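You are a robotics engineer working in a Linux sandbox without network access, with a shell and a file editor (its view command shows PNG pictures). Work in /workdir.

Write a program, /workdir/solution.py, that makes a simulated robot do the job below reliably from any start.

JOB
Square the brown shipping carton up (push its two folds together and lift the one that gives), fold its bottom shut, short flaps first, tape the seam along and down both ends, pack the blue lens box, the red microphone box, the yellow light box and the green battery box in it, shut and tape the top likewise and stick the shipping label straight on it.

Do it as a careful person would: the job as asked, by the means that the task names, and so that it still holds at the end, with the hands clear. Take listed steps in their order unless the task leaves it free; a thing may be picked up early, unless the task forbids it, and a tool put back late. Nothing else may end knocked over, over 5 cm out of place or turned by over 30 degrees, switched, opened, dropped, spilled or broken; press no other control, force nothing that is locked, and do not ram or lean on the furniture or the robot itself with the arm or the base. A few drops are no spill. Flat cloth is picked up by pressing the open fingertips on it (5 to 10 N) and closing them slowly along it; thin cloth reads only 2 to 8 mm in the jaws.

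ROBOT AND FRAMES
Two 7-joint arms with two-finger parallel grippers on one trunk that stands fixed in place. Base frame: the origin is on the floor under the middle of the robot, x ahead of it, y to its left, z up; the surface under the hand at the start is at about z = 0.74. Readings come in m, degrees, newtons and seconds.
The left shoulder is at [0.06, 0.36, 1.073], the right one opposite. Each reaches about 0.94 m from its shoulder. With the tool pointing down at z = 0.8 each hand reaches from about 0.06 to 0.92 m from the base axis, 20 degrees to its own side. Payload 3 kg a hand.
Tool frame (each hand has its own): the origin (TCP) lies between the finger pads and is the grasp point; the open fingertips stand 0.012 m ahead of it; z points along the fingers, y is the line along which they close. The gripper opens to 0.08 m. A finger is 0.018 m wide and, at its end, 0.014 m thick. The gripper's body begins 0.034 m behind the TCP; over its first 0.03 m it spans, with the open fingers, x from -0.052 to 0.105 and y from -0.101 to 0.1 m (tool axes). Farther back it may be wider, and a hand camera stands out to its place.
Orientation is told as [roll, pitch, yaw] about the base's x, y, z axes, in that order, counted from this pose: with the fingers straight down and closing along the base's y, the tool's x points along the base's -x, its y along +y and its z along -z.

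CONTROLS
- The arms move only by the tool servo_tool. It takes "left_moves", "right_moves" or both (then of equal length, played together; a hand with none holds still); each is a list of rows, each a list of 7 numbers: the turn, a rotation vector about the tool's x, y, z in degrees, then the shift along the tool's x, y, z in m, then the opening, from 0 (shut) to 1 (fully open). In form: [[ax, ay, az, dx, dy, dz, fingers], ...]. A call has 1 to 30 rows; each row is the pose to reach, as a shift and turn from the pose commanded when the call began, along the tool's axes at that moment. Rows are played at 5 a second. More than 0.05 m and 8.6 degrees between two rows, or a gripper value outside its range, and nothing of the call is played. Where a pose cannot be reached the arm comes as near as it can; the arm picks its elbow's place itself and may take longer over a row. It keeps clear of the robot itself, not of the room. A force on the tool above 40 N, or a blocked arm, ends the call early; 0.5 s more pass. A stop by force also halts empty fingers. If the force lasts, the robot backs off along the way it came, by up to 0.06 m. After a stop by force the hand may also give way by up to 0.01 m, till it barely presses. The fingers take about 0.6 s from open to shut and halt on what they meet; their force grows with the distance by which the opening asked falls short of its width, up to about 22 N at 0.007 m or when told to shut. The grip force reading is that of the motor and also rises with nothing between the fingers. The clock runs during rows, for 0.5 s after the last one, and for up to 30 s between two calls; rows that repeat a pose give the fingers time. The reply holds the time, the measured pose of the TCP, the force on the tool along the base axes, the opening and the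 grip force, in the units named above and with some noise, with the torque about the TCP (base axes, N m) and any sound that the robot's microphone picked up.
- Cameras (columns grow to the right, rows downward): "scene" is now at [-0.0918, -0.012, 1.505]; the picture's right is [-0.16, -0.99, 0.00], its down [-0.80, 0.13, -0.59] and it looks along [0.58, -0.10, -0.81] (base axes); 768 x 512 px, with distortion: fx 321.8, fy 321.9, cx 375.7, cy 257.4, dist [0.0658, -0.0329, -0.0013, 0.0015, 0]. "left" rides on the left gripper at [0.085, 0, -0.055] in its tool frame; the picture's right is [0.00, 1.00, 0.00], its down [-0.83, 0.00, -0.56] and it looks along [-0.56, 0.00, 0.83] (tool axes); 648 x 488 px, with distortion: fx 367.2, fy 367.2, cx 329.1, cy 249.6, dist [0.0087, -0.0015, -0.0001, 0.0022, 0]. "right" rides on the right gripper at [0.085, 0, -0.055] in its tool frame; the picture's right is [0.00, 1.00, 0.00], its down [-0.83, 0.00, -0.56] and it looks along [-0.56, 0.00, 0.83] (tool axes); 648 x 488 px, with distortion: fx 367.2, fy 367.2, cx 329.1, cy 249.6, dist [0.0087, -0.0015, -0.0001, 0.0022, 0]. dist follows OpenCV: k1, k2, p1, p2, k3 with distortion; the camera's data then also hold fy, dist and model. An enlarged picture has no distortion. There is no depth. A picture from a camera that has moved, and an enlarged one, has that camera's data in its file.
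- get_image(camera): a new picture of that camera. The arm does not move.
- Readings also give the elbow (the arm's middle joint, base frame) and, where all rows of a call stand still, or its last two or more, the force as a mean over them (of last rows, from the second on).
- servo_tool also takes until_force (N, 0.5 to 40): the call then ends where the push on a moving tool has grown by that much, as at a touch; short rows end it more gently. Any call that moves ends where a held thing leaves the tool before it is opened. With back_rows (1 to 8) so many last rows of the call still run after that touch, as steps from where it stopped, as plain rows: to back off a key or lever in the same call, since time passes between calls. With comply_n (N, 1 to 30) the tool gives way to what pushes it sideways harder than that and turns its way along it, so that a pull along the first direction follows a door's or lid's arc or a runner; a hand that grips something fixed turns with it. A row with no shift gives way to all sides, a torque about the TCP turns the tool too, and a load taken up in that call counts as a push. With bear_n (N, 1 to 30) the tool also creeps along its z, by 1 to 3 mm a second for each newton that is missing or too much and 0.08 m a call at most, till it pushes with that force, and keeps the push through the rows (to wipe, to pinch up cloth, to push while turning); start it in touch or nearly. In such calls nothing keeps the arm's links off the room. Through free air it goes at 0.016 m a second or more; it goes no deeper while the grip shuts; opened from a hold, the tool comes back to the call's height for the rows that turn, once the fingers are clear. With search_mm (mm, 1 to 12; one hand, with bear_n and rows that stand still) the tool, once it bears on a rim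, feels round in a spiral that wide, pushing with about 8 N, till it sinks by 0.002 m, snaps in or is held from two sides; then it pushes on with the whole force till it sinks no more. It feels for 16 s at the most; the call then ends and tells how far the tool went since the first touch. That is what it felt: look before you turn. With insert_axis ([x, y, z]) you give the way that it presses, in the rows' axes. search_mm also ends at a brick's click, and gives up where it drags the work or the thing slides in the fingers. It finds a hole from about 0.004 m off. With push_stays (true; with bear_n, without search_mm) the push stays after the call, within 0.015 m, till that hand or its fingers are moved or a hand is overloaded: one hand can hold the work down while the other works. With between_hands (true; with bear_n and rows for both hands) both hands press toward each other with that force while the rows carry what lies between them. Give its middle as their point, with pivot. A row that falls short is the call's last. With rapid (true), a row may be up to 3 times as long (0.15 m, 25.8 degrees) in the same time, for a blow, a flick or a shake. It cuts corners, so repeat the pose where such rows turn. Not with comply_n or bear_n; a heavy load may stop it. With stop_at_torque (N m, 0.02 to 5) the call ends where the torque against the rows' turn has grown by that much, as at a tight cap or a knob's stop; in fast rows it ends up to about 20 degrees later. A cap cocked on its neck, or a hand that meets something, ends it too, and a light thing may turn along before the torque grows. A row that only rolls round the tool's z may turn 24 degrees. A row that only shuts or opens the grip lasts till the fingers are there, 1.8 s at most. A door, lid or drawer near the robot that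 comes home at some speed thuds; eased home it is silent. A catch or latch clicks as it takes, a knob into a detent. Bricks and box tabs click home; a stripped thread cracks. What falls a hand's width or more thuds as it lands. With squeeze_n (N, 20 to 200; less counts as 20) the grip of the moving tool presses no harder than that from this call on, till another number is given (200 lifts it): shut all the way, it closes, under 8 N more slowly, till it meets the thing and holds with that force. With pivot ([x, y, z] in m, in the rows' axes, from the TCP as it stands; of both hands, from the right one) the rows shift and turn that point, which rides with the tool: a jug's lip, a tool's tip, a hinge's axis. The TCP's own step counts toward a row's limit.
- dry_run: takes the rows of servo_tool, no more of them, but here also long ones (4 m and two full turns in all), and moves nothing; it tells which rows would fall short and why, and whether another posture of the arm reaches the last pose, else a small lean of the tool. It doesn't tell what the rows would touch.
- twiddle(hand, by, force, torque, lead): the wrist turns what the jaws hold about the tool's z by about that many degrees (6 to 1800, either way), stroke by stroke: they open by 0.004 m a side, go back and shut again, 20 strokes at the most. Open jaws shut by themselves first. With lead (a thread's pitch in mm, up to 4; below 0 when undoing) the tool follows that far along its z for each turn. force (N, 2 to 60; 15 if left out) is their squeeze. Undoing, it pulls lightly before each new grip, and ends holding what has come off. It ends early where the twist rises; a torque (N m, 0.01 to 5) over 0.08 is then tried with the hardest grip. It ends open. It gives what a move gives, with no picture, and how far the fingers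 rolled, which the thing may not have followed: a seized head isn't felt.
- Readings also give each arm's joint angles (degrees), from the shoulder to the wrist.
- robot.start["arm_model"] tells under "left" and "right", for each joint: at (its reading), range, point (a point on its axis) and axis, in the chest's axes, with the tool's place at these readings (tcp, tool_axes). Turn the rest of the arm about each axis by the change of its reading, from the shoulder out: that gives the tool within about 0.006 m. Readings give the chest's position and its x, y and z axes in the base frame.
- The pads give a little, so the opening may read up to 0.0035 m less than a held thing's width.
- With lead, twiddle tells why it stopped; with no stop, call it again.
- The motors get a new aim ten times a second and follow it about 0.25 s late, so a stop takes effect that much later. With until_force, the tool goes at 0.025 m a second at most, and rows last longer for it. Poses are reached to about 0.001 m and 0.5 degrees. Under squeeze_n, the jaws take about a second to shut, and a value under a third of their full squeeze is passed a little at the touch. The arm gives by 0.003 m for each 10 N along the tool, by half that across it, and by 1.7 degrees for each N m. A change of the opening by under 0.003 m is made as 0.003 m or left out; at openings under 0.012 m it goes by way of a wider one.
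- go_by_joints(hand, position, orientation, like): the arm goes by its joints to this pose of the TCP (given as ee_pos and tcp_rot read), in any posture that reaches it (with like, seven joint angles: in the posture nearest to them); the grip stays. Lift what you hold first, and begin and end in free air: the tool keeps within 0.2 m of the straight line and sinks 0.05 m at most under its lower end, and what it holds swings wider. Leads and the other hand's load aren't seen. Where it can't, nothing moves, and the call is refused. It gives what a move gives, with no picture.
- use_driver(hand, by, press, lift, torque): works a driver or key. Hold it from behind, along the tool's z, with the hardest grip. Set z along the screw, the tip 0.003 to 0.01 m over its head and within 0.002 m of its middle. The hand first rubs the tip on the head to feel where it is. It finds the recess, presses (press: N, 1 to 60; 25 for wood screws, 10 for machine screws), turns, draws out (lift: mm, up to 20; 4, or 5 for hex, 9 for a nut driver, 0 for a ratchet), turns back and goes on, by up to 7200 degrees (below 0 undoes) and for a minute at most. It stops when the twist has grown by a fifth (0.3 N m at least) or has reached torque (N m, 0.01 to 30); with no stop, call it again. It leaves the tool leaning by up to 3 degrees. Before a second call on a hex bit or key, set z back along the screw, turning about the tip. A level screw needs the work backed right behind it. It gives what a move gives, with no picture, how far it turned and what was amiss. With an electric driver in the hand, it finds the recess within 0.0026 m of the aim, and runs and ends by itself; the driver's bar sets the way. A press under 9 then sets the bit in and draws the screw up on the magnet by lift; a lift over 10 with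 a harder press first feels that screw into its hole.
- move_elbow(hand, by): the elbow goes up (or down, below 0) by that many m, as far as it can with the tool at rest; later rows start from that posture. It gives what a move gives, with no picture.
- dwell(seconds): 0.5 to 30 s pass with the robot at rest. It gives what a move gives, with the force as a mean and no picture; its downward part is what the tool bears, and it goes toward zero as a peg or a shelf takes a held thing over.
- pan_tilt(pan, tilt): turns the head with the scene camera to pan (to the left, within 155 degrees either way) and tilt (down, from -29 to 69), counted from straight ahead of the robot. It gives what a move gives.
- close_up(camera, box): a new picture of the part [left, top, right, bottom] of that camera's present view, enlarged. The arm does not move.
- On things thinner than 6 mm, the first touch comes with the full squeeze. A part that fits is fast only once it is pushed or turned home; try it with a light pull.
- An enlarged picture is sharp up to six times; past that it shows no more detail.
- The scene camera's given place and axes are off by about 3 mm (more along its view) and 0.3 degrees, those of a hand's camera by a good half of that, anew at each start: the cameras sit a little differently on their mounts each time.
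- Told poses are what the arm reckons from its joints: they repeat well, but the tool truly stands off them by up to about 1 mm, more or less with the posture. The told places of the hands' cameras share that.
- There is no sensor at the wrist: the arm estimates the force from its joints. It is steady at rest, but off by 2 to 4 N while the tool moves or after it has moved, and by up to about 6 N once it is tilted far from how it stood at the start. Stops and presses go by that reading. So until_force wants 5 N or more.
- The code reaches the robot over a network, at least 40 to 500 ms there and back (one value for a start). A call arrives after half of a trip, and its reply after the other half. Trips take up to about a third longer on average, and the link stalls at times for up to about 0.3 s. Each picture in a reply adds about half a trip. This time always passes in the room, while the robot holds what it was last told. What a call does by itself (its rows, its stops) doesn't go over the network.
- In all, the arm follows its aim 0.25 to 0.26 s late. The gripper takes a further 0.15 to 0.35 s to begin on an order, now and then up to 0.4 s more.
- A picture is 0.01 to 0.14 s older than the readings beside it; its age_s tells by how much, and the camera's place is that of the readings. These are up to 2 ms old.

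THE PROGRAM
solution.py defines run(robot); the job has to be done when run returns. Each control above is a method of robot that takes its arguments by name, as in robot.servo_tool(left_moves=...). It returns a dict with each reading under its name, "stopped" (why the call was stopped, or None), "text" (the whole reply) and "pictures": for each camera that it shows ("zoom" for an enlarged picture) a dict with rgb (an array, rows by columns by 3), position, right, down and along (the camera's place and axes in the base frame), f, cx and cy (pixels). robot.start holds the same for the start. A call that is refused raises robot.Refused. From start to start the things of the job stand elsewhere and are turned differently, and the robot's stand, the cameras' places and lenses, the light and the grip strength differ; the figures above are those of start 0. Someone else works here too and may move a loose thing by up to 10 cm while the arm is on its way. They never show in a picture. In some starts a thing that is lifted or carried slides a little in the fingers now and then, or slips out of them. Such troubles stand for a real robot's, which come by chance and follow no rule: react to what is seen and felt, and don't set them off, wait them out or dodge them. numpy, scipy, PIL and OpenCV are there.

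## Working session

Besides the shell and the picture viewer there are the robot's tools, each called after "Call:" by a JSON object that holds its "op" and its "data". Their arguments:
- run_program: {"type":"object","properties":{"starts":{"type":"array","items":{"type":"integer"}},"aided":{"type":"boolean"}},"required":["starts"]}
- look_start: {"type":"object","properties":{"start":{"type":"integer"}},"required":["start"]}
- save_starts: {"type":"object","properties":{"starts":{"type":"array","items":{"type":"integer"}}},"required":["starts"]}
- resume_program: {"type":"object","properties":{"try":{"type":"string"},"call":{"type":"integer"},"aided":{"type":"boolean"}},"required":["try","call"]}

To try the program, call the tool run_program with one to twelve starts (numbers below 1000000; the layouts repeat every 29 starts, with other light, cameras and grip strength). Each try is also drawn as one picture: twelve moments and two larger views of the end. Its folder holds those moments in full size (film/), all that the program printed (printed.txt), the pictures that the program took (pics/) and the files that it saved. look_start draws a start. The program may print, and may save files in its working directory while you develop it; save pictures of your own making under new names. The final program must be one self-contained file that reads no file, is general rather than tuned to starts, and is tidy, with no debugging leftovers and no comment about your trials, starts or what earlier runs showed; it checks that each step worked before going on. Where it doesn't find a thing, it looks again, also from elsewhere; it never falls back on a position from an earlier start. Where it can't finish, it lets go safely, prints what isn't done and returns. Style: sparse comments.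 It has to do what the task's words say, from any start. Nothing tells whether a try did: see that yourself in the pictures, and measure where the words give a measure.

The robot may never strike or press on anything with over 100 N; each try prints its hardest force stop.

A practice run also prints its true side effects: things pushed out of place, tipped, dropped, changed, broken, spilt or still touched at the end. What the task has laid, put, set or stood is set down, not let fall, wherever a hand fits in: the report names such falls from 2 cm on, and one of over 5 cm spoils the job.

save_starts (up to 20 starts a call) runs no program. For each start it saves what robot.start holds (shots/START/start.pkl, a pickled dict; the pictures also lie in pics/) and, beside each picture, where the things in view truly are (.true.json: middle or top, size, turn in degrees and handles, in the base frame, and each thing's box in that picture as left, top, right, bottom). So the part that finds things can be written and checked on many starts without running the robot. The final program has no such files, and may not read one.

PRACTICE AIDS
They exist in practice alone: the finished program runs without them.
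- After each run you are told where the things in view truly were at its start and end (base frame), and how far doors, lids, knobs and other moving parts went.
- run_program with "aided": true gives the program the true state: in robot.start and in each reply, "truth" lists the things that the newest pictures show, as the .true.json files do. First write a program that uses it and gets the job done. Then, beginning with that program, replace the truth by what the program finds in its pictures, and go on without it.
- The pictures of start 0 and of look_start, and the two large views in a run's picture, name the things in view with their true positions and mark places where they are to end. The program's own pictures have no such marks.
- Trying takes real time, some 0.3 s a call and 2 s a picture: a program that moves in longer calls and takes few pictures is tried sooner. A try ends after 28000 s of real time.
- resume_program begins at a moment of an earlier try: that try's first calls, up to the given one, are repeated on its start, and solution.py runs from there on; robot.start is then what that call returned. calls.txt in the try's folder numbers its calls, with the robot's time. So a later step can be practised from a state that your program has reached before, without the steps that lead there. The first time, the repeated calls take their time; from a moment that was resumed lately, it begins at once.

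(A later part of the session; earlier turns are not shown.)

```bash
cd /workdir && cat src/d_job.py
```

```text
def diagonal(angle):
    """The distance between the two folds of the carton when it is opened by this angle."""
    return math.sqrt(LENGTH ** 2 + WIDTH ** 2 + 2 * LENGTH * WIDTH * cos(angle)) + CARD * sin(angle / 2)


def on_flap(box, out, long, angle, reach, lean, inside=False):
    """Open fingertips side by side on a flap that is folded inward by angle, reach from its crease."""
    crease = box.at + out * ((WIDTH if long else LENGTH) + CARD) / 2 - (0 if long else CARD) * UP
    along, face = UP * cos(angle) - out * sin(angle), out * cos(angle) + UP * sin(angle)
    R = leaning(out, lean)
    return crease + reach * along + (-TIP if inside else TIP) * face - 0.005 * R[:, 2], R, 1.0


def pressing(point, R, opening=1.0):
    return point - TIP * R[:, 2], R, opening


def gun_pose(box, back, height, handle, slid=0.0):
    """The hand that holds the gun's roller back from the carton's middle, above its top, the handle raised so far."""
    travel = -box.ahead
    along, across = travel * cos(handle) + UP * sin(handle), UP * cos(handle) - travel * sin(handle)
    roller = box.at + back * travel + (height + 0.003) * UP
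    return roller + along * (GUN_ROLLER[0] + slid) - across * GUN_ROLLER[1], axes(np.cross(along, across), across)


def pinching(spot):
    """The hand that holds the label by its near end, the jaws sloping down ahead."""
    R = leaning(-spot.ahead, 42, -spot.left)
    return turn(R[:, 1] * np.sign(R[2, 1]), -45) @ R


def watching(spot):
    """The hand that looks at the label, ready to pinch it."""
    return spot.at - 0.085 * spot.ahead + 0.06 * spot.left + 0.11 * UP, pinching(spot), 0.5


class Job:
    def __init__(self, robot):
        self.rig = Rig(robot)
        self.arms = self.left, self.right = self.rig.arms
        self.box = None

    # Looking

    def above(self, spot, z, lean=20, span=0.19):
        """Both hands over a spot, their cameras looking in from either side."""
        return {a: (level(spot.at, z) + a.side * span * spot.left, leaning(a.side * spot.left, lean), 1.0) for a in self.arms}

    def rise(self):
        self.rig.both({a: (level(a.p, max(a.p[2], 1.1)),) for a in self.arms}, speed=0.15, may_stop=True)

    def stand_back(self, span=0.4):
        self.rise()
        self.rig.both(self.above(Spot(vec(0.45, 0, 0), 0), 1.15, 10, span), hold=1, slack=0.05)

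    def seek(self, model, spot, *stations, twist=0.0):
        """Come near a thing through these stations, looking from each; follow it if it has been moved."""
        for attempt in range(4):
            for station in stations:
                guess, poses = spot, station(spot)
                if station is stations[0]:
                    self.rig.ready(poses, twist=twist)
                else:
                    self.rig.both(poses, hold=1)
                views = [self.rig.picture(arm.name) for arm in poses]
                spot = model.find(views, guess)
                if spot is None or spot.apart(guess) > 0.03 or abs(spot.yaw - guess.yaw) > 15:
                    break
            else:
                if model is CARTON:
                    self.views = views
                return spot
            if spot is None:
                self.stand_back(0.4 + 0.04 * attempt)
                spot = model.find([self.rig.head_view(guess.at, 0.35)], guess, 0.4) or guess
        raise Failed("the %s was not found" % model.name)

    def look(self, box):
        self.box = self.seek(CARTON, box, lambda spot: self.above(spot, spot.at[2] + 0.19))
        return self.box

    def park(self, arm):
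        self.rig.go(arm, self.above(self.box, self.box.at[2] + 0.22, span=0.32)[arm])

    def survey(self):
        def bench(label):
            return Spot(level(label.at, TABLE) + 0.41 * label.left, label.yaw)

        def find(model, guess, radius):
            spot = model.find([view], guess, radius)
            check(spot, "the %s was not found" % model.name)
            return spot

        for attempt, (aside, span) in enumerate(((0.0, 0.4), (-0.2, 0.5), (0.2, 0.5))):
            self.stand_back(span)
            view = self.rig.head_view(vec(0.55, aside, TABLE), 0.42 + abs(aside))
            try:
                flat = self.flat = find(FLAT, Spot(vec(0.55, 0, TABLE), 0), 0.5)
                gun = self.gun = find(GUN, Spot(level(flat.at, GUN_HEIGHT) - vec(0, 0.3, 0), 0), 0.3)
                tray = level(flat.at, TRAY_FLOOR) + vec(0, 0.33, 0)
                self.goods = {item.name: find(item_model(item), Lying(tray, 0, item.size), 0.3) for item in ITEMS}
                break
            except Failed:
                if attempt == 2:
                    raise
        self.rig.calibrate()
        guess = Spot(level(gun.at + 0.0935 * gun.ahead - 0.106 * gun.left, LABEL_HEIGHT), gun.yaw)
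        self.label = self.seek(LABEL, guess, lambda spot: {self.right: self.above(spot, 1.02, 0, 0.04)[self.right]})
        self.bench = bench(self.label)
        self.backstop = self.bench.at[0] + backstop(view, bench(guess) if guess.apart(self.label) < 0.03 else self.bench)

    def on_bench(self, x, z):
        return level(self.bench.at + self.bench.ahead * (x - self.bench.at[0]) / self.bench.ahead[0], z)

    def work_place(self, rim):
        """Where the right arm can draw the gun along the seam, clear of what stands behind."""
        at = self.on_bench(min(0.55, self.backstop - (0.19 if rim == HIGH_RIM else 0.225), self.bench.at[0] - 0.01), rim)
        at[1] = np.clip(0.04 + 0.4 * (0.55 - at[0]), at[1] - 0.04, at[1] + 0.11)
        return Spot(at, 0.0)

    # Squaring up

    def slide_flat(self, flat, goal):
        def press(spot, heights):
            return {a: (level(spot.at, z) + a.side * 0.115 * spot.left, leaning(a.side * spot.left, a.side * 6), 1.0) for a, z in zip(self.arms, heights)}

        heights = TABLE + 0.0215, TABLE + 0.0255
        self.rig.both(raised(press(flat, heights), 0.03))
        self.rig.bear(press(flat, heights), 9)
        heights = [a.p[2] for a in self.arms]
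        self.rig.both(*[press(flat.toward(goal, k / 3), heights) for k in (1, 2, 3)], speed=0.08, spin=15, hold=1)
        self.rig.both(raised(press(goal, heights), 0.03), speed=0.1)

    def by_folds(self, spot, angle, push, heights, tilts, roll=0):
        """The fingertips in the carton's two folds."""
        span = math.sqrt(diagonal(angle) ** 2 - (heights[0] - heights[1]) ** 2)
        folds = [level(spot.at, TABLE + h) + a.side * span / 2 * spot.left for a, h in zip(self.arms, heights)]
        poses = {}
        for arm, fold, other, tilt in zip(self.arms, folds, folds[::-1], tilts):
            R = turn(spot.left, roll) @ leaning(arm.side * spot.left, tilt)
            poses[arm] = (fold + push * unit(other - fold) - R @ vec(-0.009, 0, TIP), R, 0.6)
        return poses

    def squeeze(self, spot):
        return (self.left.force - self.right.force) @ spot.left / 2

    @contextmanager
    def carrying(self):
        """Should the work with both hands fail, lower the carton till it rests and part the hands."""
        try:
            yield
        except Failed:
            self.rig.both({a: (a.p - max(0.0, min(0.14, a.p[2] - 0.76)) * UP,) for a in self.arms}, speed=0.025, until_force=TOUCH, may_stop=True)
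            apart = unit(level(self.left.p - self.right.p, 0))
            self.rig.both({a: (a.p + 0.02 * a.side * apart,) for a in self.arms}, speed=0.04, may_stop=True)
            raise

    def lay_out(self):
        """Slide the flat carton to where there is room for the fingers at both folds."""
        back = np.clip(self.bench.at[0] - 0.38, 0.125, 0.15)
        goal = Spot(self.bench.at - back * self.bench.ahead + 0.005 * self.bench.left, self.bench.yaw)
        for _ in range(4):
            flat = self.flat = self.seek(FLAT, self.flat, lambda spot: self.above(replace(spot, at=spot.at + 0.03 * spot.ahead), 0.98, 10))
            if abs((flat.at - goal.at) @ goal.left) < 0.008 and flat.apart(goal) < 0.02 and abs(flat.yaw - goal.yaw) < 4:
                return flat
            self.slide_flat(flat, goal)
            self.flat = goal
        raise Failed("the flat carton would not slide into place")

    def square_up(self):
        if self.box is None:
            flat = self.lay_out()
            with self.carrying():
                self.open_up(flat)
                box = self.stand_up(flat)
            self.look(box)
        check(abs(self.box.shear) < 12, "the carton does not stand square")

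    def open_up(self, flat):
        rig = self.rig
        low, upright = (0.0015, 0.007), (0, -8)
        beside = self.by_folds(flat, 0, -0.008, low, upright)
        rig.both(raised(beside, 0.03), slack=0.03)
        rig.both(beside, speed=0.06, hold=1)
        free, push = self.squeeze(flat), 0.009
        for _ in range(3):
            rig.both(self.by_folds(flat, 0, push, low, upright), speed=0.012, hold=1)
            missing = 26 - (self.squeeze(flat) - free)
            if abs(missing) < 2.5:
                break
            push += np.clip(0.0004 * missing, -0.003, 0.003)
        check(missing < 12, "the fingers missed the carton's folds")
        rig.both(self.by_folds(flat, 0, push, (0.0215, low[1]), upright), speed=0.01)
        rig.both(self.by_folds(flat, 10, 0.010, (0.04, low[1]), upright), self.by_folds(flat, 15, 0.007, (0.06, low[1]), upright), speed=0.03)
        rig.both(self.by_folds(flat, 20, 0.005, (0.09, 0.03), (0, 0)), self.by_folds(flat, 32, 0.003, (0.13, 0.12), (10, 10)), speed=0.025, spin=8, hold=1)
        check(self.squeeze(flat) - free < 15, "the carton did not open")

    def stand_up(self, flat):
        """Turn the opened carton bottom up in the air, fold it past square so that it springs back square, set it down."""
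        def held(spot, angle, height=0.2, tilt=85, roll=90, push=0.003):
            return self.by_folds(spot, angle, push, (height, height), (tilt, tilt), roll)

        rig = self.rig
        x = min(0.56, self.bench.at[0] - 0.03, self.backstop - 0.18)
        middle = Spot(self.on_bench(min(x, self.bench.at[0] - 0.07), TABLE), flat.yaw)
        place = Spot(self.on_bench(x, TABLE), -27.0)
        rig.both(held(flat.toward(middle, 0.5), 40, 0.17, 20, 0), held(middle, 45, tilt=45, roll=0), speed=0.05, spin=12)
        rig.both(*[held(middle, 45, tilt=tilt, roll=0) for tilt in (65, 85)], speed=0.05, spin=20)
        rig.both(*[held(middle, 50, roll=roll) for roll in (30, 60, 90)], speed=0.05, spin=30)
        rig.both(*[held(middle.toward(place, max(0, angle - 80) / 56), angle, 0.2 - 0.04 * (angle - 50) / 86, push=0.002)
                   for angle in range(66, 137, 14)], speed=0.05, spin=20, hold=2)
        rig.both(held(place, 128, 0.15), held(place, 118, 0.133), speed=0.04, hold=1)
        rig.both(*[held(place, angle, 0.133, push=0.002) for angle in (100, 85, 68)], speed=0.05, hold=1)
        rig.both(held(place, 60, 0.2), held(place, 55, 0.24))
        return Box(level(place.at, HIGH_RIM), place.yaw + 54)

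    # Folding

    def fold_short_flaps(self):
        """Crease them far past flat, so that they stay down."""
        rig, box = self.rig, self.box
        ends = {self.left: box.ahead, self.right: -box.ahead}

        def short(angle, reach, lean):
            poses = {}
            for arm, out in ends.items():
                R = leaning(out, lean * (1.3 if arm is self.left else 0.5), arm.side * box.left)
                along, face = UP * cos(angle) - out * sin(angle), out * cos(angle) + UP * sin(angle)
                finger = R @ vec(0, -0.047 * np.sign(R[:, 1] @ out), 0.005)
                poses[arm] = (box.at + out * LENGTH / 2 + reach * along + TIP * face - finger, R, 1.0)
            return poses

        def creased(gap):
            return {a: (box.at + out * (LENGTH / 2 + 0.04 - gap) - 0.022 * UP, leaning(out, 0, a.side * box.left), 1.0)
                    for a, out in ends.items()}

        rig.both(raised(short(-15, 0.06, 0), 0.1), short(-15, 0.06, 0))
        way = [short(*a) for a in ((10, 0.06, 0), (30, 0.06, 10), (45, 0.058, 20), (60, 0.052, 28), (75, 0.045, 28), (90, 0.04, 28),
                                   (105, 0.039, 28), (120, 0.038, 28), (140, 0.035, 20), (155, 0.032, 8))]
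        rig.both(*way, creased(0.012), speed=0.05, spin=25)
        rig.both(creased(0.001), speed=0.02, hold=2)
        rig.both(*way[:3:-1], speed=0.08)
        rig.both(raised(way[4], 0.1), raised(short(0, 0.06, 0), 0.1))
        check(min(self.look(replace(box, flaps=(0, 0, 93, 93))).flaps[2:]) > 25, "a short flap is still up")

    def fold_long_flaps(self):
        rig, box = self.rig, self.box
        rig.both(raised(self.long_flaps(box, -20, 0.06, 15), 0.05), self.long_flaps(box, -20, 0.06, 15))
        rig.both(*[self.long_flaps(box, angle, 0.055, 20 + angle / 5) for angle in (0, 15, 30, 45, 60, 75, 88)], speed=0.05, hold=2)
        self.leave_flaps(box)

    def long_flaps(self, box, angle, reach, lean, inside=False):
        return {a: on_flap(box, a.side * box.left, True, angle, reach, lean, inside) for a in self.arms}

    def leave_flaps(self, box):
        self.rig.both(self.long_flaps(box, 60, 0.06, 35), self.long_flaps(box, 25, 0.07, 30), speed=0.12)
        flaps = self.look(replace(box, flaps=(43, 43, 90, 90))).flaps
        check(min(flaps[:2]) > 25 and min(flaps[2:]) > 45, "the flaps are not folded in")

    def spread_flaps(self):
        rig, box = self.rig, self.box
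        inside = [self.long_flaps(box, angle, 0.06, 20, True) for angle in (8, -10, -30, -50, -70, -85)]
        rig.both(raised(inside[0], 0.08))
        rig.both(inside[0], speed=0.1)
        rig.both(*inside[1:], speed=0.06, hold=1)
        rig.both(inside[3], self.long_flaps(box, -20, 0.075, 20, True), raised(self.long_flaps(box, -20, 0.075, 20, True), 0.05), speed=0.15)
        check(max(self.look(replace(box, flaps=(-41, -41, 0, 0))).flaps[:2]) < -20, "the long flaps are in the way")

    def fold_top(self):
        rig, box, left, right = self.rig, self.look(self.box), self.left, self.right

        def short(angle, reach):
            return {left: on_flap(box, -box.ahead, False, angle * 1.035, reach, max(0, angle / 14)),
                    right: on_flap(box, box.ahead, False, angle, reach, 20 + angle / 10)}

        def long(arm, angle, reach=0.058, lean=45):
            return on_flap(box, arm.side * box.left, True, angle, reach, lean)

        def fold_long(arm):
            p, R, g = long(arm, -55, 0.062, 50)
            rig.go(arm, (p + 0.03 * arm.side * box.left + 0.09 * UP, R, g), (p + 0.03 * arm.side * box.left + 0.02 * UP,), (p,), speed=0.15)
            rig.go(arm, *[long(arm, angle) for angle in (-35, -15, 0, 20, 40, 55)], speed=0.06, hold=1)

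        check(max(box.flaps[:2]) < -20, "the long flaps are in the way")
        halfway = self.above(Spot(box.at, box.yaw + 45), box.at[2] + 0.19, 5, 0.16)
        rig.ready(halfway, twist=15)
        rig.ready({right: raised(short(-10, 0.06), 0.08)[right]}, twist=30)
        rig.ready({left: raised(short(-10, 0.06), 0.08)[left]})
< truncated lines 289-307 >
...n self.arms:
            out, Q = arm.side * spot.left, turn(spot.left, roll)
            R, flat = Q @ leaning(out, tilt), Q @ leaning(out, 90)
            edge = vec(0.009 if tilt > 90 else -0.009, 0, 0)
            wall = level(spot.at, z) + out * (WIDTH / 2 + CARD - push)
            poses[arm] = (wall + flat @ edge - R @ (edge + vec(0, 0, TIP)), R, 1.0)
        return poses

    def take_by_walls(self, box, z, tilt):
        self.rig.ready(raised(self.clasp(box, z, -0.04, tilt), 0.13))
        self.rig.both(self.clasp(box, z, -0.03, tilt), self.clasp(box, z, -0.01, tilt), speed=0.12)
        free = self.squeeze(box)
        self.rig.both(self.clasp(box, z, 0.005, tilt), speed=0.02, hold=2)
        check(self.squeeze(box) - free > 4, "the hands missed the carton")

    def carry_to(self, place):
        rig, box, tilt = self.rig, self.box, 28
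        z, lift = box.at[2] - 0.042, 0.015 if box.at[2] == HIGH_RIM else 0.001
        self.take_by_walls(box, z, tilt)
        with self.carrying():
            rig.both(*[self.clasp(box.toward(place, k / 4), z + lift, 0.005, tilt) for k in range(5)], speed=0.07, spin=15)
        rig.both(self.clasp(place, z, 0.005, tilt), speed=0.012, hold=1, may_stop=True)
        rig.both(self.clasp(place, z, -0.01, tilt), speed=0.04)
        rig.both(self.clasp(place, z + 0.03, -0.03, tilt), self.clasp(place, z + 0.15, -0.05, tilt))
        self.look(replace(box, at=place.at, yaw=place.yaw))

    def turn_over(self):
        rig, box = self.rig, self.box
        place = Spot(self.on_bench(min(0.57 - self.bench.at[1] / 4, self.work_place(LOW_RIM).at[0]), LOW_RIM), 0.0)
        if box.at[2] == HIGH_RIM:
            self.take_by_walls(box, HIGH_RIM - 0.054, 50)
            z = TABLE + 0.057
            with self.carrying():
                rig.both(self.clasp(box, 0.94, 0.005, 50), speed=0.08)
                rig.both(*[self.clasp(box, 0.94, 0.005, tilt) for tilt in (60, 70, 80, 90)], spin=25)
                rig.both(*[self.clasp(box, 0.94, 0.005, 90, roll) for roll in range(30, 181, 30)], spin=30)
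                self.box = Box(place.at, place.yaw)
                rig.both(self.clasp(box, 0.94, 0.005, 100, 180), self.clasp(place, 0.94, 0.005, 115, 180), speed=0.08, spin=25)
                rig.both(self.clasp(place, z + 0.012, 0.005, 115, 180), speed=0.08, hold=1)
            rig.both(self.clasp(place, z + 0.001, 0.005, 115, 180), speed=0.01, hold=2, may_stop=True)
            rig.both(self.clasp(place, z, -0.01, 115, 180), self.clasp(place, z + 0.05, -0.04, 115, 180), speed=0.08)
            rig.both(self.clasp(place, 1.02, -0.1, 115, 180), {a: (None, leaning(a.side * place.left, 40, -place.ahead)) for a in self.arms})
            self.look(self.box)
        check(max(self.box.flaps) < 20, "the carton does not stand open")

    # Taping

    def pick(self, arm, grasp, width, name):
        """Close on a thing that is this wide; grasp gives the hand's pose at a height over it."""
        rig, opening = self.rig, grasp(0.0)[2]
        rig.go(arm, grasp(0.0), speed=0.025, hold=1, until_force=TOUCH)
        rig.grip(arm, 0.0)
        if abs(arm.width - width) > 0.005:
            rig.grip(arm, 0.08 * opening)
            raise Failed("the grip on the %s missed" % name)

    def put_back(self, arm, grasp, height):
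        rig = self.rig
        rig.go(arm, grasp(height)[:2], grasp(0.04)[:2], speed=0.15, spin=30, slack=0.03)
        rig.go(arm, grasp(0.0)[:2], speed=0.02, hold=1, until_force=TOUCH, may_stop=True)
        rig.grip(arm, 0.08 * grasp(0.0)[2])
        rig.go(arm, grasp(0.2), slack=0.03)

    def tape(self):
        rig, arm = self.rig, self.right

        def grasp(gun, lift):
            return gun.at + lift * UP, leaning(-gun.ahead, 0), 0.6

        place = self.work_place(self.box.at[2])
        for _ in range(2):
            if self.box.apart(place) > 0.01 or abs(self.box.yaw) > 3:
                self.carry_to(place)
        rig.go(arm, grasp(self.gun, max(0.15, arm.p[2] - GUN_HEIGHT)))
        self.gun = self.seek(GUN, self.gun, *[lambda spot, lift=lift: {arm: grasp(spot, lift)} for lift in (0.15, 0.05)])
        self.pick(arm, partial(grasp, self.gun), GUN_HANDLE, GUN.name)
        self.handle = handle_widths(rig.picture(arm.name))
        height = 0.05
        try:
            rig.go(arm, grasp(self.gun, height)[:1], speed=0.05)
            self.check_gun()
            height = 0.33
            rig.go(arm, grasp(self.gun, 0.3)[:1], speed=0.15)
            self.draw_tape()
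        finally:
            if arm.width > GUN_HANDLE / 2:
                self.put_back(arm, partial(grasp, self.gun), height)
        self.inspect_tape()

    def check_gun(self):
        change = handle_widths(self.rig.picture(self.right.name)) - self.handle
        check((np.abs(change) < 0.08 * self.handle).all(), "the tape gun has slid in the fingers")

    def inspect_tape(self):
        rig, box = self.rig, self.look(replace(self.box, flaps=(90, 90, 90, 90)))
        check(min(box.flaps[:2]) > 58, "the tape does not hold the flaps")
        for arm, end in zip(self.arms, (1, -1)):
            home = arm.p, arm.R
            rig.go(arm, (box.at + end * LENGTH / 2 * box.ahead + 0.11 * UP, leaning(end * box.ahead, 0)), hold=1, slack=0.03)
            view = rig.picture(arm.name)
            rig.go(arm, home, slack=0.03)
            check(min(tape_cover(view, box, end)) > 0.75, "the tape is incomplete")

    def draw_tape(self):
        rig, box, left, right = self.rig, self.box, self.left, self.right
        try:
            self.stroke()
        except Failed:
            for arm in (right, left):
                rig.go(arm, (arm.p + 0.12 * UP,), speed=0.05, may_stop=True)
            raise
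        finally:
            rig.go(left, self.above(box, box.at[2] + 0.19)[left])
            rig.go(right, gun_pose(box, 0, 0.09, 90))

    def stroke(self):
        """Roll up the far end, along the seam and down the near end and cut, while the left hand holds the carton."""
        rig, box, left, right = self.rig, self.box, self.left, self.right
        top, end, slid = box.at + 0.002 * UP, LENGTH / 2, 0.0

        def roll(*points, **options):
            rig.go(right, *[gun_pose(box, *point, slid) for point in points], hold=1, **options)
            check(abs(right.width - GUN_HANDLE) < 0.005, "the tape gun is loose in the hand")

        across = pressing(top - 0.06 * box.ahead, leaning(-box.ahead, 20), 0.85)
        beside = pressing(top + 0.062 * box.left, leaning(box.left, 35))
        p, R = gun_pose(box, -end - 0.027, 0.1, 97)
        rig.move({right: [(p - 0.12 * box.left, R), (p,)],
                  left: [(across[0] + 0.16 * UP + 0.1 * box.left + 0.04 * box.ahead,) + across[1:], ()]}, speed=0.15, spin=30)
        rig.go(left, (across[0] + 0.13 * UP,), (across[0] + 0.07 * UP,))
        rig.bear({left: across}, 16)
        self.check_gun()
        roll((-end - 0.027, -0.047, 97), speed=0.08)
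        # The handle gives in the jaws, so the roller presses on the wall only while the push grows.
        roll((-end - 0.009, -0.047, 97), (-end - 0.001, -0.004, 97), (-end - 0.002, 0.012, 97), (-end + 0.008, 0.017, 97), speed=0.025)
        landing = gun_pose(box, -end + 0.008, 0.007, 97)
        rig.bear({right: landing}, 8)
        slid = (right.p - landing[0])[2]
        roll((-0.04, 0.007, 88), speed=0.04, spin=15)
        rig.go(left, (across[0] + 0.065 * UP,), (beside[0] + 0.075 * UP + 0.06 * box.left - 0.05 * box.ahead,),
               (beside[0] + 0.04 * UP + 0.02 * box.left,) + beside[1:])
        rig.bear({left: beside}, 16)
        roll((0.05, 0.007, 62), (end - 0.005, 0.007, 36), speed=0.05, spin=15)
        roll(*[(end + 0.012 * sin(a), 0.012 * cos(a) - 0.004, 34 - a / 4.5) for a in (0, 25, 50, 75, 90)],
             (end + 0.009, -0.012, 14), (end + 0.0065, -0.043, 14), (end + 0.008, -0.043, 30), speed=0.03, spin=20)
        rig.heard.clear()
        for handle in (48, 55, 61):
            roll((end - 0.003 + 0.0255 * sin(handle) - 0.0113 * cos(handle), -0.043, handle), speed=0.03, spin=15)
            if rig.hears("snap"):
                break
        roll((end + 0.03, -0.042, handle), (end + 0.025, 0.06, 65), speed=0.08)
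        rig.go(left, (left.p + 0.05 * UP,))

    # Packing

    def pack(self, item):
        rig, arm = self.rig, self.left

        def grasp(spot, lift):
            camera = spot.left if item.by_ends else spot.ahead if far else -spot.ahead
            return spot.at + (spot.size[2] + lift) * UP, leaning(-camera, item.lean, camera), min(1.0, (item.grip(spot) + 0.016) / 0.08)

        if is_packed(self.views, self.box, item):
            return
        spot = self.goods[item.name]
        far = spot.at[0] > 0.69
        self.park(self.right)
        rig.go(arm, grasp(spot, 0.2), slack=0.05)
        spot = self.goods[item.name] = self.seek(item_model(item), spot, *[lambda at, lift=lift: {arm: grasp(at, lift)} for lift in (0.12, 0.045)], twist=30)
        self.pick(arm, partial(grasp, spot), item.grip(spot), item.name)
        try:
            rig.go(arm, grasp(spot, 0.03)[:1], speed=0.05)
            rig.go(arm, grasp(spot, 0.2)[:1], speed=0.15, slack=0.03)
            self.put_in(item, spot)
        except Failed:
            self.rise()
            if arm.g == 0 and arm.width > item.grip(spot) / 2:
                self.put_back(arm, partial(grasp, spot), 0.2)
            raise
        check(is_packed([rig.picture(arm.name)], self.box, item), "the %s is not in the carton" % item.name)

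    def put_in(self, item, spot):
        rig, arm, box = self.rig, self.left, self.box
        ahead, left, height = item.place
        upright = leaning(-box.left, item.lean, box.left)
        over = box.at + left * box.left
        goal = level(over + ahead * box.ahead, TABLE + height + spot.size[2])
        if not item.tip:
            over = over + ahead * box.ahead
        rig.ready({arm: (over + 0.14 * UP, upright)}, twist=35)
        rig.go(arm, (over + 0.02 * UP,), speed=0.08)
        rig.go(arm, (goal, turn(box.left, item.tip) @ upright), speed=0.025, spin=15, hold=2, until_force=TOUCH, may_stop=True)
        check(arm.width > item.grip(spot) / 2 and arm.p[2] < goal[2] + 0.025, "the %s does not go in" % item.name)
        rig.grip(arm, item.grip(spot) + 0.012)
        rig.go(arm, (arm.p + 0.02 * UP,), (over + 0.02 * UP, upright), (over + 0.14 * UP,), speed=0.08, spin=25)

    # Labelling

    def take_label(self):
        rig, arm = self.rig, self.right
        rig.go(arm, (self.box.at + 0.19 * UP - 0.06 * self.box.left, pinching(self.box), 0.5), (watching(self.label)[0] + 0.03 * UP,))
        label = self.label = self.seek(LABEL, self.label, lambda spot: {arm: watching(spot)})
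        bend = label.at + (LABEL_END - LABEL_SIZE[0] / 2) * label.ahead

        def lifting(angle, opening, below=0.0):
            """The lower pad under the label's free end, which is bent up by angle."""
            end = bend + LABEL_END * (UP * sin(angle) - label.ahead * cos(angle))
            along, across = label.ahead * cos(48) - UP * sin(48), label.ahead * sin(48) + UP * cos(48)
            return end + 0.005 * along + (opening / 2 - below) * across, pinching(label), opening / 0.08

        p, R, g = lifting(0, 0.04, 0.004)
        rig.go(arm, (p - 0.035 * label.ahead + 0.05 * UP, R, g), (p - 0.035 * label.ahead,))
        rig.go(arm, (p,), speed=0.05, hold=1)
        rig.go(arm, *[lifting(*a) for a in ((0, 0.04), (16, 0.04), (32, 0.04), (40, 0.03), (45, 0.02), (48, 0.012), (50, 0.0))], speed=0.01, hold=4)
        rig.go(arm, (arm.p + 0.012 * label.ahead + 0.035 * UP,), (arm.p + 0.025 * label.ahead + 0.135 * UP,), speed=0.05, hold=2)

    def lay_label(self):
        rig, arm, box = self.rig, self.right, self.box
        place = Spot(box.at + 0.002 * UP - 0.04 * box.left - 0.03 * box.ahead, box.yaw)
        far = place.at + (LABEL_SIZE[0] / 2 - 0.004) * box.ahead

        def lay(back, height):
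            return far - back * box.ahead + height * UP, pinching(box)

        self.park(self.left)
        self.take_label()
        for lowest in (0.024, 0.022):
            rig.go(arm, (*lay(0.067, 0.15), 0.0), lay(0.067, 0.12), speed=0.12, hold=4)
            rig.go(arm, lay(0.067, 0.085), lay(0.082, 0.055), lay(0.088, 0.038), speed=0.03)
            rig.go(arm, lay(0.093, lowest), speed=0.012, hold=2, may_stop=True)
            rig.grip(arm, 0.012)
            rig.go(arm, lay(0.125, 0.03), lay(0.15, 0.05), speed=0.025)
            rig.go(arm, lay(0.15, 0.11), watching(place), hold=1)
            label = LABEL.find([rig.picture(arm.name)], place, 0.0)
            if label and label.apart(place) < 0.04:
                self.label = label
                return
        raise Failed("the label is not on the carton")

    def press_label(self):
        rig, arm, middle = self.rig, self.right, self.label.at
        R = leaning(-self.label.left, 0)
        self.park(self.left)
        rig.go(arm, (middle + 0.1 * UP, R, 1.0))
        for opening in (1.0, 0.52, 0.0):
            rig.go(arm, pressing(middle + 0.008 * UP, R, opening), speed=0.08, hold=3)
            rig.go(arm, pressing(middle - 0.003 * UP, R, opening), (None,), pressing(middle + 0.008 * UP, R, opening), speed=0.012, may_stop=True)
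        rig.go(arm, (middle + 0.12 * UP,))
        box = self.look(self.box)
        label = LABEL.find(self.views, self.label, 0.0)
        check(label and abs(wrapped(label.yaw - box.yaw, 90)) < 8, "the label is not straight on the carton")

    def steps(self):
        return (("finding the things", self.survey), ("squaring the carton up", self.square_up),
                ("folding the bottom's short flaps", self.fold_short_flaps), ("folding the bottom's long flaps", self.fold_long_flaps),
                ("taping the bottom", self.tape), ("turning the carton over", self.turn_over), ("opening the top", self.spread_flaps),
                *[("packing the " + item.name, partial(self.pack, item)) for item in ITEMS],
                ("folding the top shut", self.fold_top), ("taping the top", self.tape),
                ("laying the label on", self.lay_label), ("pressing the label down", self.press_label))

    def attempt(self, step, tries=4):
        """Do a step, and again after a fresh look if it fails; returns the last trouble or None."""
        for again in range(tries):
            try:
                if again and self.box:
                    self.look(self.box)
                return step()
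            except Failed as why:
                trouble = why
                with suppress(Failed):
                    self.rise()
        return trouble


def run(robot):
    job = Job(robot)
    steps = job.steps()
    for i, (_, step) in enumerate(steps):
        trouble = job.attempt(step)
        if trouble:
            print("Stopped: %s. Not done: %s." % (trouble, ", ".join(name for name, _ in steps[i:])))
            return
    print("The carton is packed, taped and labelled.")
```

```bash
cd /workdir && sed -n 283,312p src/d_job.py
```

```text
        check(max(box.flaps[:2]) < -20, "the long flaps are in the way")
        halfway = self.above(Spot(box.at, box.yaw + 45), box.at[2] + 0.19, 5, 0.16)
        rig.ready(halfway, twist=15)
        rig.ready({right: raised(short(-10, 0.06), 0.08)[right]}, twist=30)
        rig.ready({left: raised(short(-10, 0.06), 0.08)[left]})
        rig.both(short(-10, 0.06), speed=0.1)
        way = [short(*a) for a in ((10, 0.055), (30, 0.055), (50, 0.055), (70, 0.052), (90, 0.045), (103, 0.04), (112, 0.036))]
        rig.both(*way, speed=0.06, hold=1)
        rig.both(way[4], way[3], short(45, 0.06), raised(short(30, 0.06), 0.08), speed=0.15)
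        hold = pressing(box.at + 0.04 * box.left - 0.006 * UP, leaning(box.left, 8))
        rig.both(halfway, {left: (hold[0] + 0.1 * UP, hold[1]), right: self.above(box, box.at[2] + 0.16, 30)[right]})
        rig.go(left, hold, speed=0.05, hold=2)
        fold_long(right)
        rig.go(left, (hold[0] + 0.09 * UP + 0.02 * box.left,), speed=0.12)
        fold_long(left)
        rig.both(*[self.long_flaps(box, angle, 0.055, 40) for angle in (72, 89)], speed=0.06, hold=2)
        self.leave_flaps(box)

    # Carrying

    def clasp(self, spot, z, push, tilt, roll=0):
        """The open fingertips of both hands on the long walls."""
        poses = {}
        for arm in self.arms:
            out, Q = arm.side * spot.left, turn(spot.left, roll)
            R, flat = Q @ leaning(out, tilt), Q @ leaning(out, 90)
            edge = vec(0.009 if tilt > 90 else -0.009, 0, 0)
            wall = level(spot.at, z) + out * (WIDTH / 2 + CARD - push)
            poses[arm] = (wall + flat @ edge - R @ (edge + vec(0, 0, TIP)), R, 1.0)
```

```bash
cd /workdir && cat src/a_rig.py
```

```text
"""Set up, tape, pack, tape and label a shipping carton with two arms."""
import math
from contextlib import contextmanager, suppress
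from dataclasses import dataclass, replace
from functools import partial
from itertools import product

import cv2
import numpy as np
from scipy.ndimage import map_coordinates
from scipy.optimize import least_squares
from scipy.spatial.transform import Rotation

UP = np.array([0.0, 0.0, 1.0])
DOWN_POSE = np.diag([-1.0, 1.0, -1.0])
TIP = 0.012
TOUCH = 10
HEAD = np.array([-0.09, 0.0, 1.5])

TABLE = 0.74
LENGTH, WIDTH, WALL, FLAP, CARD = 0.22, 0.16, 0.101, 0.08, 0.004
HIGH_RIM = TABLE + FLAP + WALL + 0.001  # upside down, standing on its top flaps
LOW_RIM = TABLE + WALL + CARD / 2
GUN_HEIGHT, GUN_HANDLE = 0.779, 0.022
GUN_ROLLER = (0.176, -0.0318)  # ahead of and beside the grasp point
LABEL_SIZE, LABEL_HEIGHT, LABEL_END = (0.114, 0.076), 0.825, 0.038
TRAY_FLOOR = 0.744


class Failed(Exception):
    pass


def check(condition, otherwise):
    if not condition:
        raise Failed(otherwise)


def vec(*a):
    return np.array(a, float)


def unit(v):
    return np.asarray(v, float) / np.linalg.norm(v)


def sin(deg):
    return math.sin(math.radians(deg))


def cos(deg):
    return math.cos(math.radians(deg))


def heading(deg):
    return vec(cos(deg), sin(deg), 0.0)


def wrapped(deg, period=360.0):
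    return (deg + period / 2) % period - period / 2


def level(p, z):
    return vec(p[0], p[1], z)


def turn(axis, deg):
    return Rotation.from_rotvec(unit(axis) * math.radians(deg)).as_matrix()


def rotvec(R):
    return np.degrees(Rotation.from_matrix(R).as_rotvec())


def axes(z, y):
    return np.column_stack([np.cross(y, z), y, z])


def leaning(out, tilt, camera=None):
    """A downward hand whose wrist leans toward out; its camera is on that side unless told."""
    camera = out if camera is None else camera
    return turn(np.cross(UP, out), tilt) @ axes(-UP, np.cross(camera, UP))


def raised(poses, dz):
    return {a: (p[0] + dz * UP,) + tuple(p[1:]) for a, p in poses.items()}


@dataclass
class Spot:
    """Where a thing is and which way it is turned."""
    at: np.ndarray
    yaw: float

    @property
    def ahead(self):
        return heading(self.yaw)

    @property
    def left(self):
        return heading(self.yaw + 90)

    def apart(self, other):
        return float(np.linalg.norm((self.at - other.at)[:2]))

    def toward(self, other, part):
        return replace(self, at=self.at + (other.at - self.at) * part, yaw=self.yaw + (other.yaw - self.yaw) * part)

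    def since(self, other):
        """The change from another spot, in millimetres and degrees."""
        return vec(*1000 * (self.at - other.at)[:2], self.yaw - other.yaw)

    def changed(self, by):
        return replace(self, at=self.at + level(by, 0) / 1000, yaw=self.yaw + by[2])


@dataclass
class Box(Spot):
    """The standing carton: the middle of its upper rim, its seam heading away from the robot.

    flaps: how far the left, right, far and near flap are folded inward.
    """
    flaps: tuple = (0.0, 0.0, 0.0, 0.0)
    shear: float = 0.0

    def since(self, other):
        return vec(*super().since(other), self.shear - other.shear)

    def changed(self, by):
        return replace(super().changed(by), shear=self.shear + by[3])


@dataclass
class Lying(Spot):
    """A small box: the middle of its underside, and its length, width and height as it lies."""
    size: tuple = ()


@dataclass
class Item:
    """One of the goods, where its underside is let go in the carton, and how the hand leans and tips there."""
    name: str
    colour: str
    size: tuple
    by_ends: bool
    place: tuple
    lean: float
    tip: float = 0.0

    def grip(self, spot):
        return spot.size[0 if self.by_ends else 1]


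# The hand fits only along the carton's middle, so the first box is tipped toward one end
# and the last two are laid on the second.
ITEMS = (Item("blue lens box", "blue", (0.058, 0.058, 0.044), False, (-0.040, 0.012, 0.017), 25, 35),
         Item("red microphone box", "red", (0.100, 0.044, 0.032), False, (0.004, -0.004, 0.010), 22),
         Item("yellow light box", "yellow", (0.085, 0.052, 0.030), False, (0.002, 0.028, 0.042), 25),
         Item("green battery box", "green", (0.066, 0.044, 0.028), True, (0.000, -0.041, 0.042), -5))


class Arm:
    """An arm's readings (at, rot, force, width) and its commanded pose (p, R, g)."""

    def __init__(self, name, side, start):
        self.name, self.side = name, side
        self.model = {key: np.array(value, float) for key, value in start["arm_model"][name].items()}
        self.chest, self.chest_axes = np.array(start["chest position"]), np.array(start["chest axes"]).T

    def read(self, reply):
        self.at = np.array(reply[self.name + "_ee_pos"], float)
        self.rot = Rotation.from_euler("xyz", reply[self.name + "_tcp_rot"], degrees=True).as_matrix() @ DOWN_POSE
        self.force = np.array(reply[self.name + "_wrist_force"], float)
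        self.width = float(reply[self.name + "_gripper_width"])
        self.joints = np.array(reply[self.name + "_joint angles"], float)

    def sync(self):
        self.p, self.R = self.at.copy(), self.rot.copy()

    def forward(self, joints):
        """The tool's place and axes at these joint angles, and its Jacobian."""
        R, t, points, spins = self.chest_axes, self.chest, [], []
        for point, axis, change in zip(self.model["point"], self.model["axis"], joints - self.model["at"]):
            points.append(R @ point + t)
            spins.append(R @ unit(axis))
            R = R @ turn(axis, change)
            t = points[-1] - R @ point
        at = R @ self.model["tcp"] + t
        return at, R @ self.model["tool_axes"].T, np.hstack([np.cross(spins, at - np.array(points)), spins]).T

    def posture(self, twist):
        """Joint angles for the commanded pose with the upper arm twisted so far and the wrist bent, or None."""
        now, free = self.joints, [0, 1, 3, 4, 5, 6]
        for roll in (now[4], 90, -90):
            q = vec(wrapped(now[0] + now[2] - twist), now[1] * cos(now[2] - twist), twist, now[3], roll, max(30, now[5]), now[6] + now[4] - roll)
            for _ in range(50):
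                q = np.clip(q, *(self.model["range"] + (2, -2)).T)
                at, rot, J = self.forward(q)
                error, J = np.concatenate([self.p - at, np.radians(rotvec(self.R @ rot.T))]), J[:, free]
                if np.linalg.norm(error) < 5e-4 and q[5] > 0:
                    return q
                step = J.T @ np.linalg.solve(J @ J.T + 1e-5 * np.eye(6), error)
                q[free] += np.degrees(step) * 0.3 / max(0.3, np.abs(step).max())
        return None


class Rig:
    """Both arms, moved through waypoints in the base frame."""

    def __init__(self, robot):
        self.robot = robot
        self.left, self.right = self.arms = Arm("left", 1, robot.start), Arm("right", -1, robot.start)
        self.heard = []
        self.mounts = {}
        self.take(robot.start)
        for arm in self.arms:
            arm.sync()
            arm.g = min(1.0, arm.width / 0.08)

    def take(self, reply):
        if "left_ee_pos" in reply:
            for arm in self.arms:
                arm.read(reply)
        return reply

    def move(self, paths, speed=0.2, spin=40.0, hold=0, slack=0.006, may_stop=False, **options):
        """Play waypoints (place, axes, opening; None keeps) for one or both arms."""
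        now = {arm: (arm.p, arm.R, arm.g) for arm in paths}
        rows = []
        for i in range(max(map(len, paths.values()))):
            goal, steps = {}, 1
            for arm, path in paths.items():
                point = (tuple(path[i] if i < len(path) else ()) + (None,) * 3)[:3]
                p, R, _ = goal[arm] = tuple(old if new is None else new for new, old in zip(point, now[arm]))
                seconds = max(np.linalg.norm(p - now[arm][0]) / speed, np.linalg.norm(rotvec(R @ now[arm][1].T)) / spin)
                steps = max(steps, math.ceil(5 * seconds - 1e-6))
            rows += [{arm: self.between(now[arm], goal[arm], k / steps) for arm in paths} for k in range(1, steps + 1)]
            now = goal
        rows += [now] * hold
        size = math.ceil(len(rows) / math.ceil(len(rows) / 30))
        for first in range(0, len(rows), size):
            why = self.play(rows[first:first + size], slack, options)
            if why and not may_stop:
                raise Failed(why)
            if why:
                return why
        return None

    @staticmethod
    def between(a, b, part):
        spin = Rotation.from_matrix(b[1] @ a[1].T).as_rotvec()
        return a[0] + (b[0] - a[0]) * part, Rotation.from_rotvec(spin * part).as_matrix() @ a[1], b[2]

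    def play(self, rows, slack, options):
        moves = {}
        for arm in rows[0]:
            moves[arm.name + "_moves"] = [[round(float(v), 5) for v in (*rotvec(arm.R.T @ R), *(arm.R.T @ (p - arm.p)), g)]
                                          for p, R, g in (row[arm] for row in rows)]
        try:
            reply = self.take(self.robot.servo_tool(**moves, **options))
        except self.robot.Refused as why:
            raise Failed(why) from why
        self.heard += [line for line in reply["text"].split("\n") if line.startswith("heard")]
        why = reply["stopped"]
        for arm, pose in rows[-1].items():
            arm.p, arm.R, arm.g = pose
            if reply["stopped"] or arm.name + " hand out of reach" in reply["text"]:
                arm.sync()
                if np.linalg.norm(arm.p - pose[0]) > slack:
                    why = why or "the %s hand could not reach its goal" % arm.name
        return why

    def both(self, *poses, **options):
        return self.move({arm: [pose[arm] for pose in poses] for arm in poses[0]}, **options)

    def go(self, arm, *path, **options):
        return self.move({arm: list(path)}, **options)

    def grip(self, arm, opening):
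        self.go(arm, (None, None, min(1.0, opening / 0.08)), hold=4)

    def ready(self, *poses, twist=0.0, **options):
        """Go through free air, then bring each elbow up (twist 0) or outward for the work that follows."""
        self.both(*poses, hold=1, slack=0.05, **options)
        for arm, pose in poses[-1].items():
            short = np.linalg.norm(pose[0] - arm.at) > 0.003
            if short or abs(arm.joints[2] - twist) > 15 or arm.joints[5] < 0:
                arm.p, arm.R = pose[:2]
                like = arm.posture(twist)
                angles = Rotation.from_matrix(arm.R @ DOWN_POSE).as_euler("xyz", degrees=True)
                with suppress(self.robot.Refused):
                    if like is not None:
                        self.take(self.robot.go_by_joints(hand=arm.name, position=arm.p.tolist(), orientation=angles.tolist(), like=like.tolist()))
                if np.linalg.norm(arm.p - arm.at) > 0.003:
                    arm.sync()

    def bear(self, poses, force):
        """Come down on something, and on until the hands press with about that force."""
        free = {arm: arm.force[2] for arm in poses}
        self.both(raised(poses, 0.01), speed=0.06)
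        self.both(poses, speed=0.015, hold=1)
        for last in (False, False, False, False, True):
            missing = {arm: force - arm.force[2] + free[arm] for arm in poses}
            if last or max(map(abs, missing.values())) < 3:
                break
            self.both({arm: (arm.p - np.clip(0.0004 * lack, -0.004, 0.003) * UP,) for arm, lack in missing.items()}, speed=0.015, hold=1)
        check(max(missing.values()) < 0.6 * force, "there is nothing under the hand")

    def hears(self, sound):
        return any(sound in line for line in self.heard)

    def picture(self, camera):
        view = View(self.take(self.robot.get_image(camera=camera))["pictures"][camera])
        view.at += view.R @ self.mounts.get(camera, np.zeros(3))
        return view

    def calibrate(self):
        self.mounts = {}
        self.mounts = {arm.name: mount_error(self.picture(arm.name)) for arm in self.arms}

    def head_view(self, point, radius):
        """Turn the head to a point and take a close-up of what lies round it."""
        x, y, z = point - HEAD
        self.take(self.robot.pan_tilt(pan=math.degrees(math.atan2(y, x)), tilt=min(69.0, math.degrees(math.atan2(-z, math.hypot(x, y))))))
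        frame = [int(round(v)) for v in self.picture("scene").frame(point, radius)]
        return View(self.take(self.robot.close_up(camera="scene", box=frame))["pictures"]["zoom"])
```

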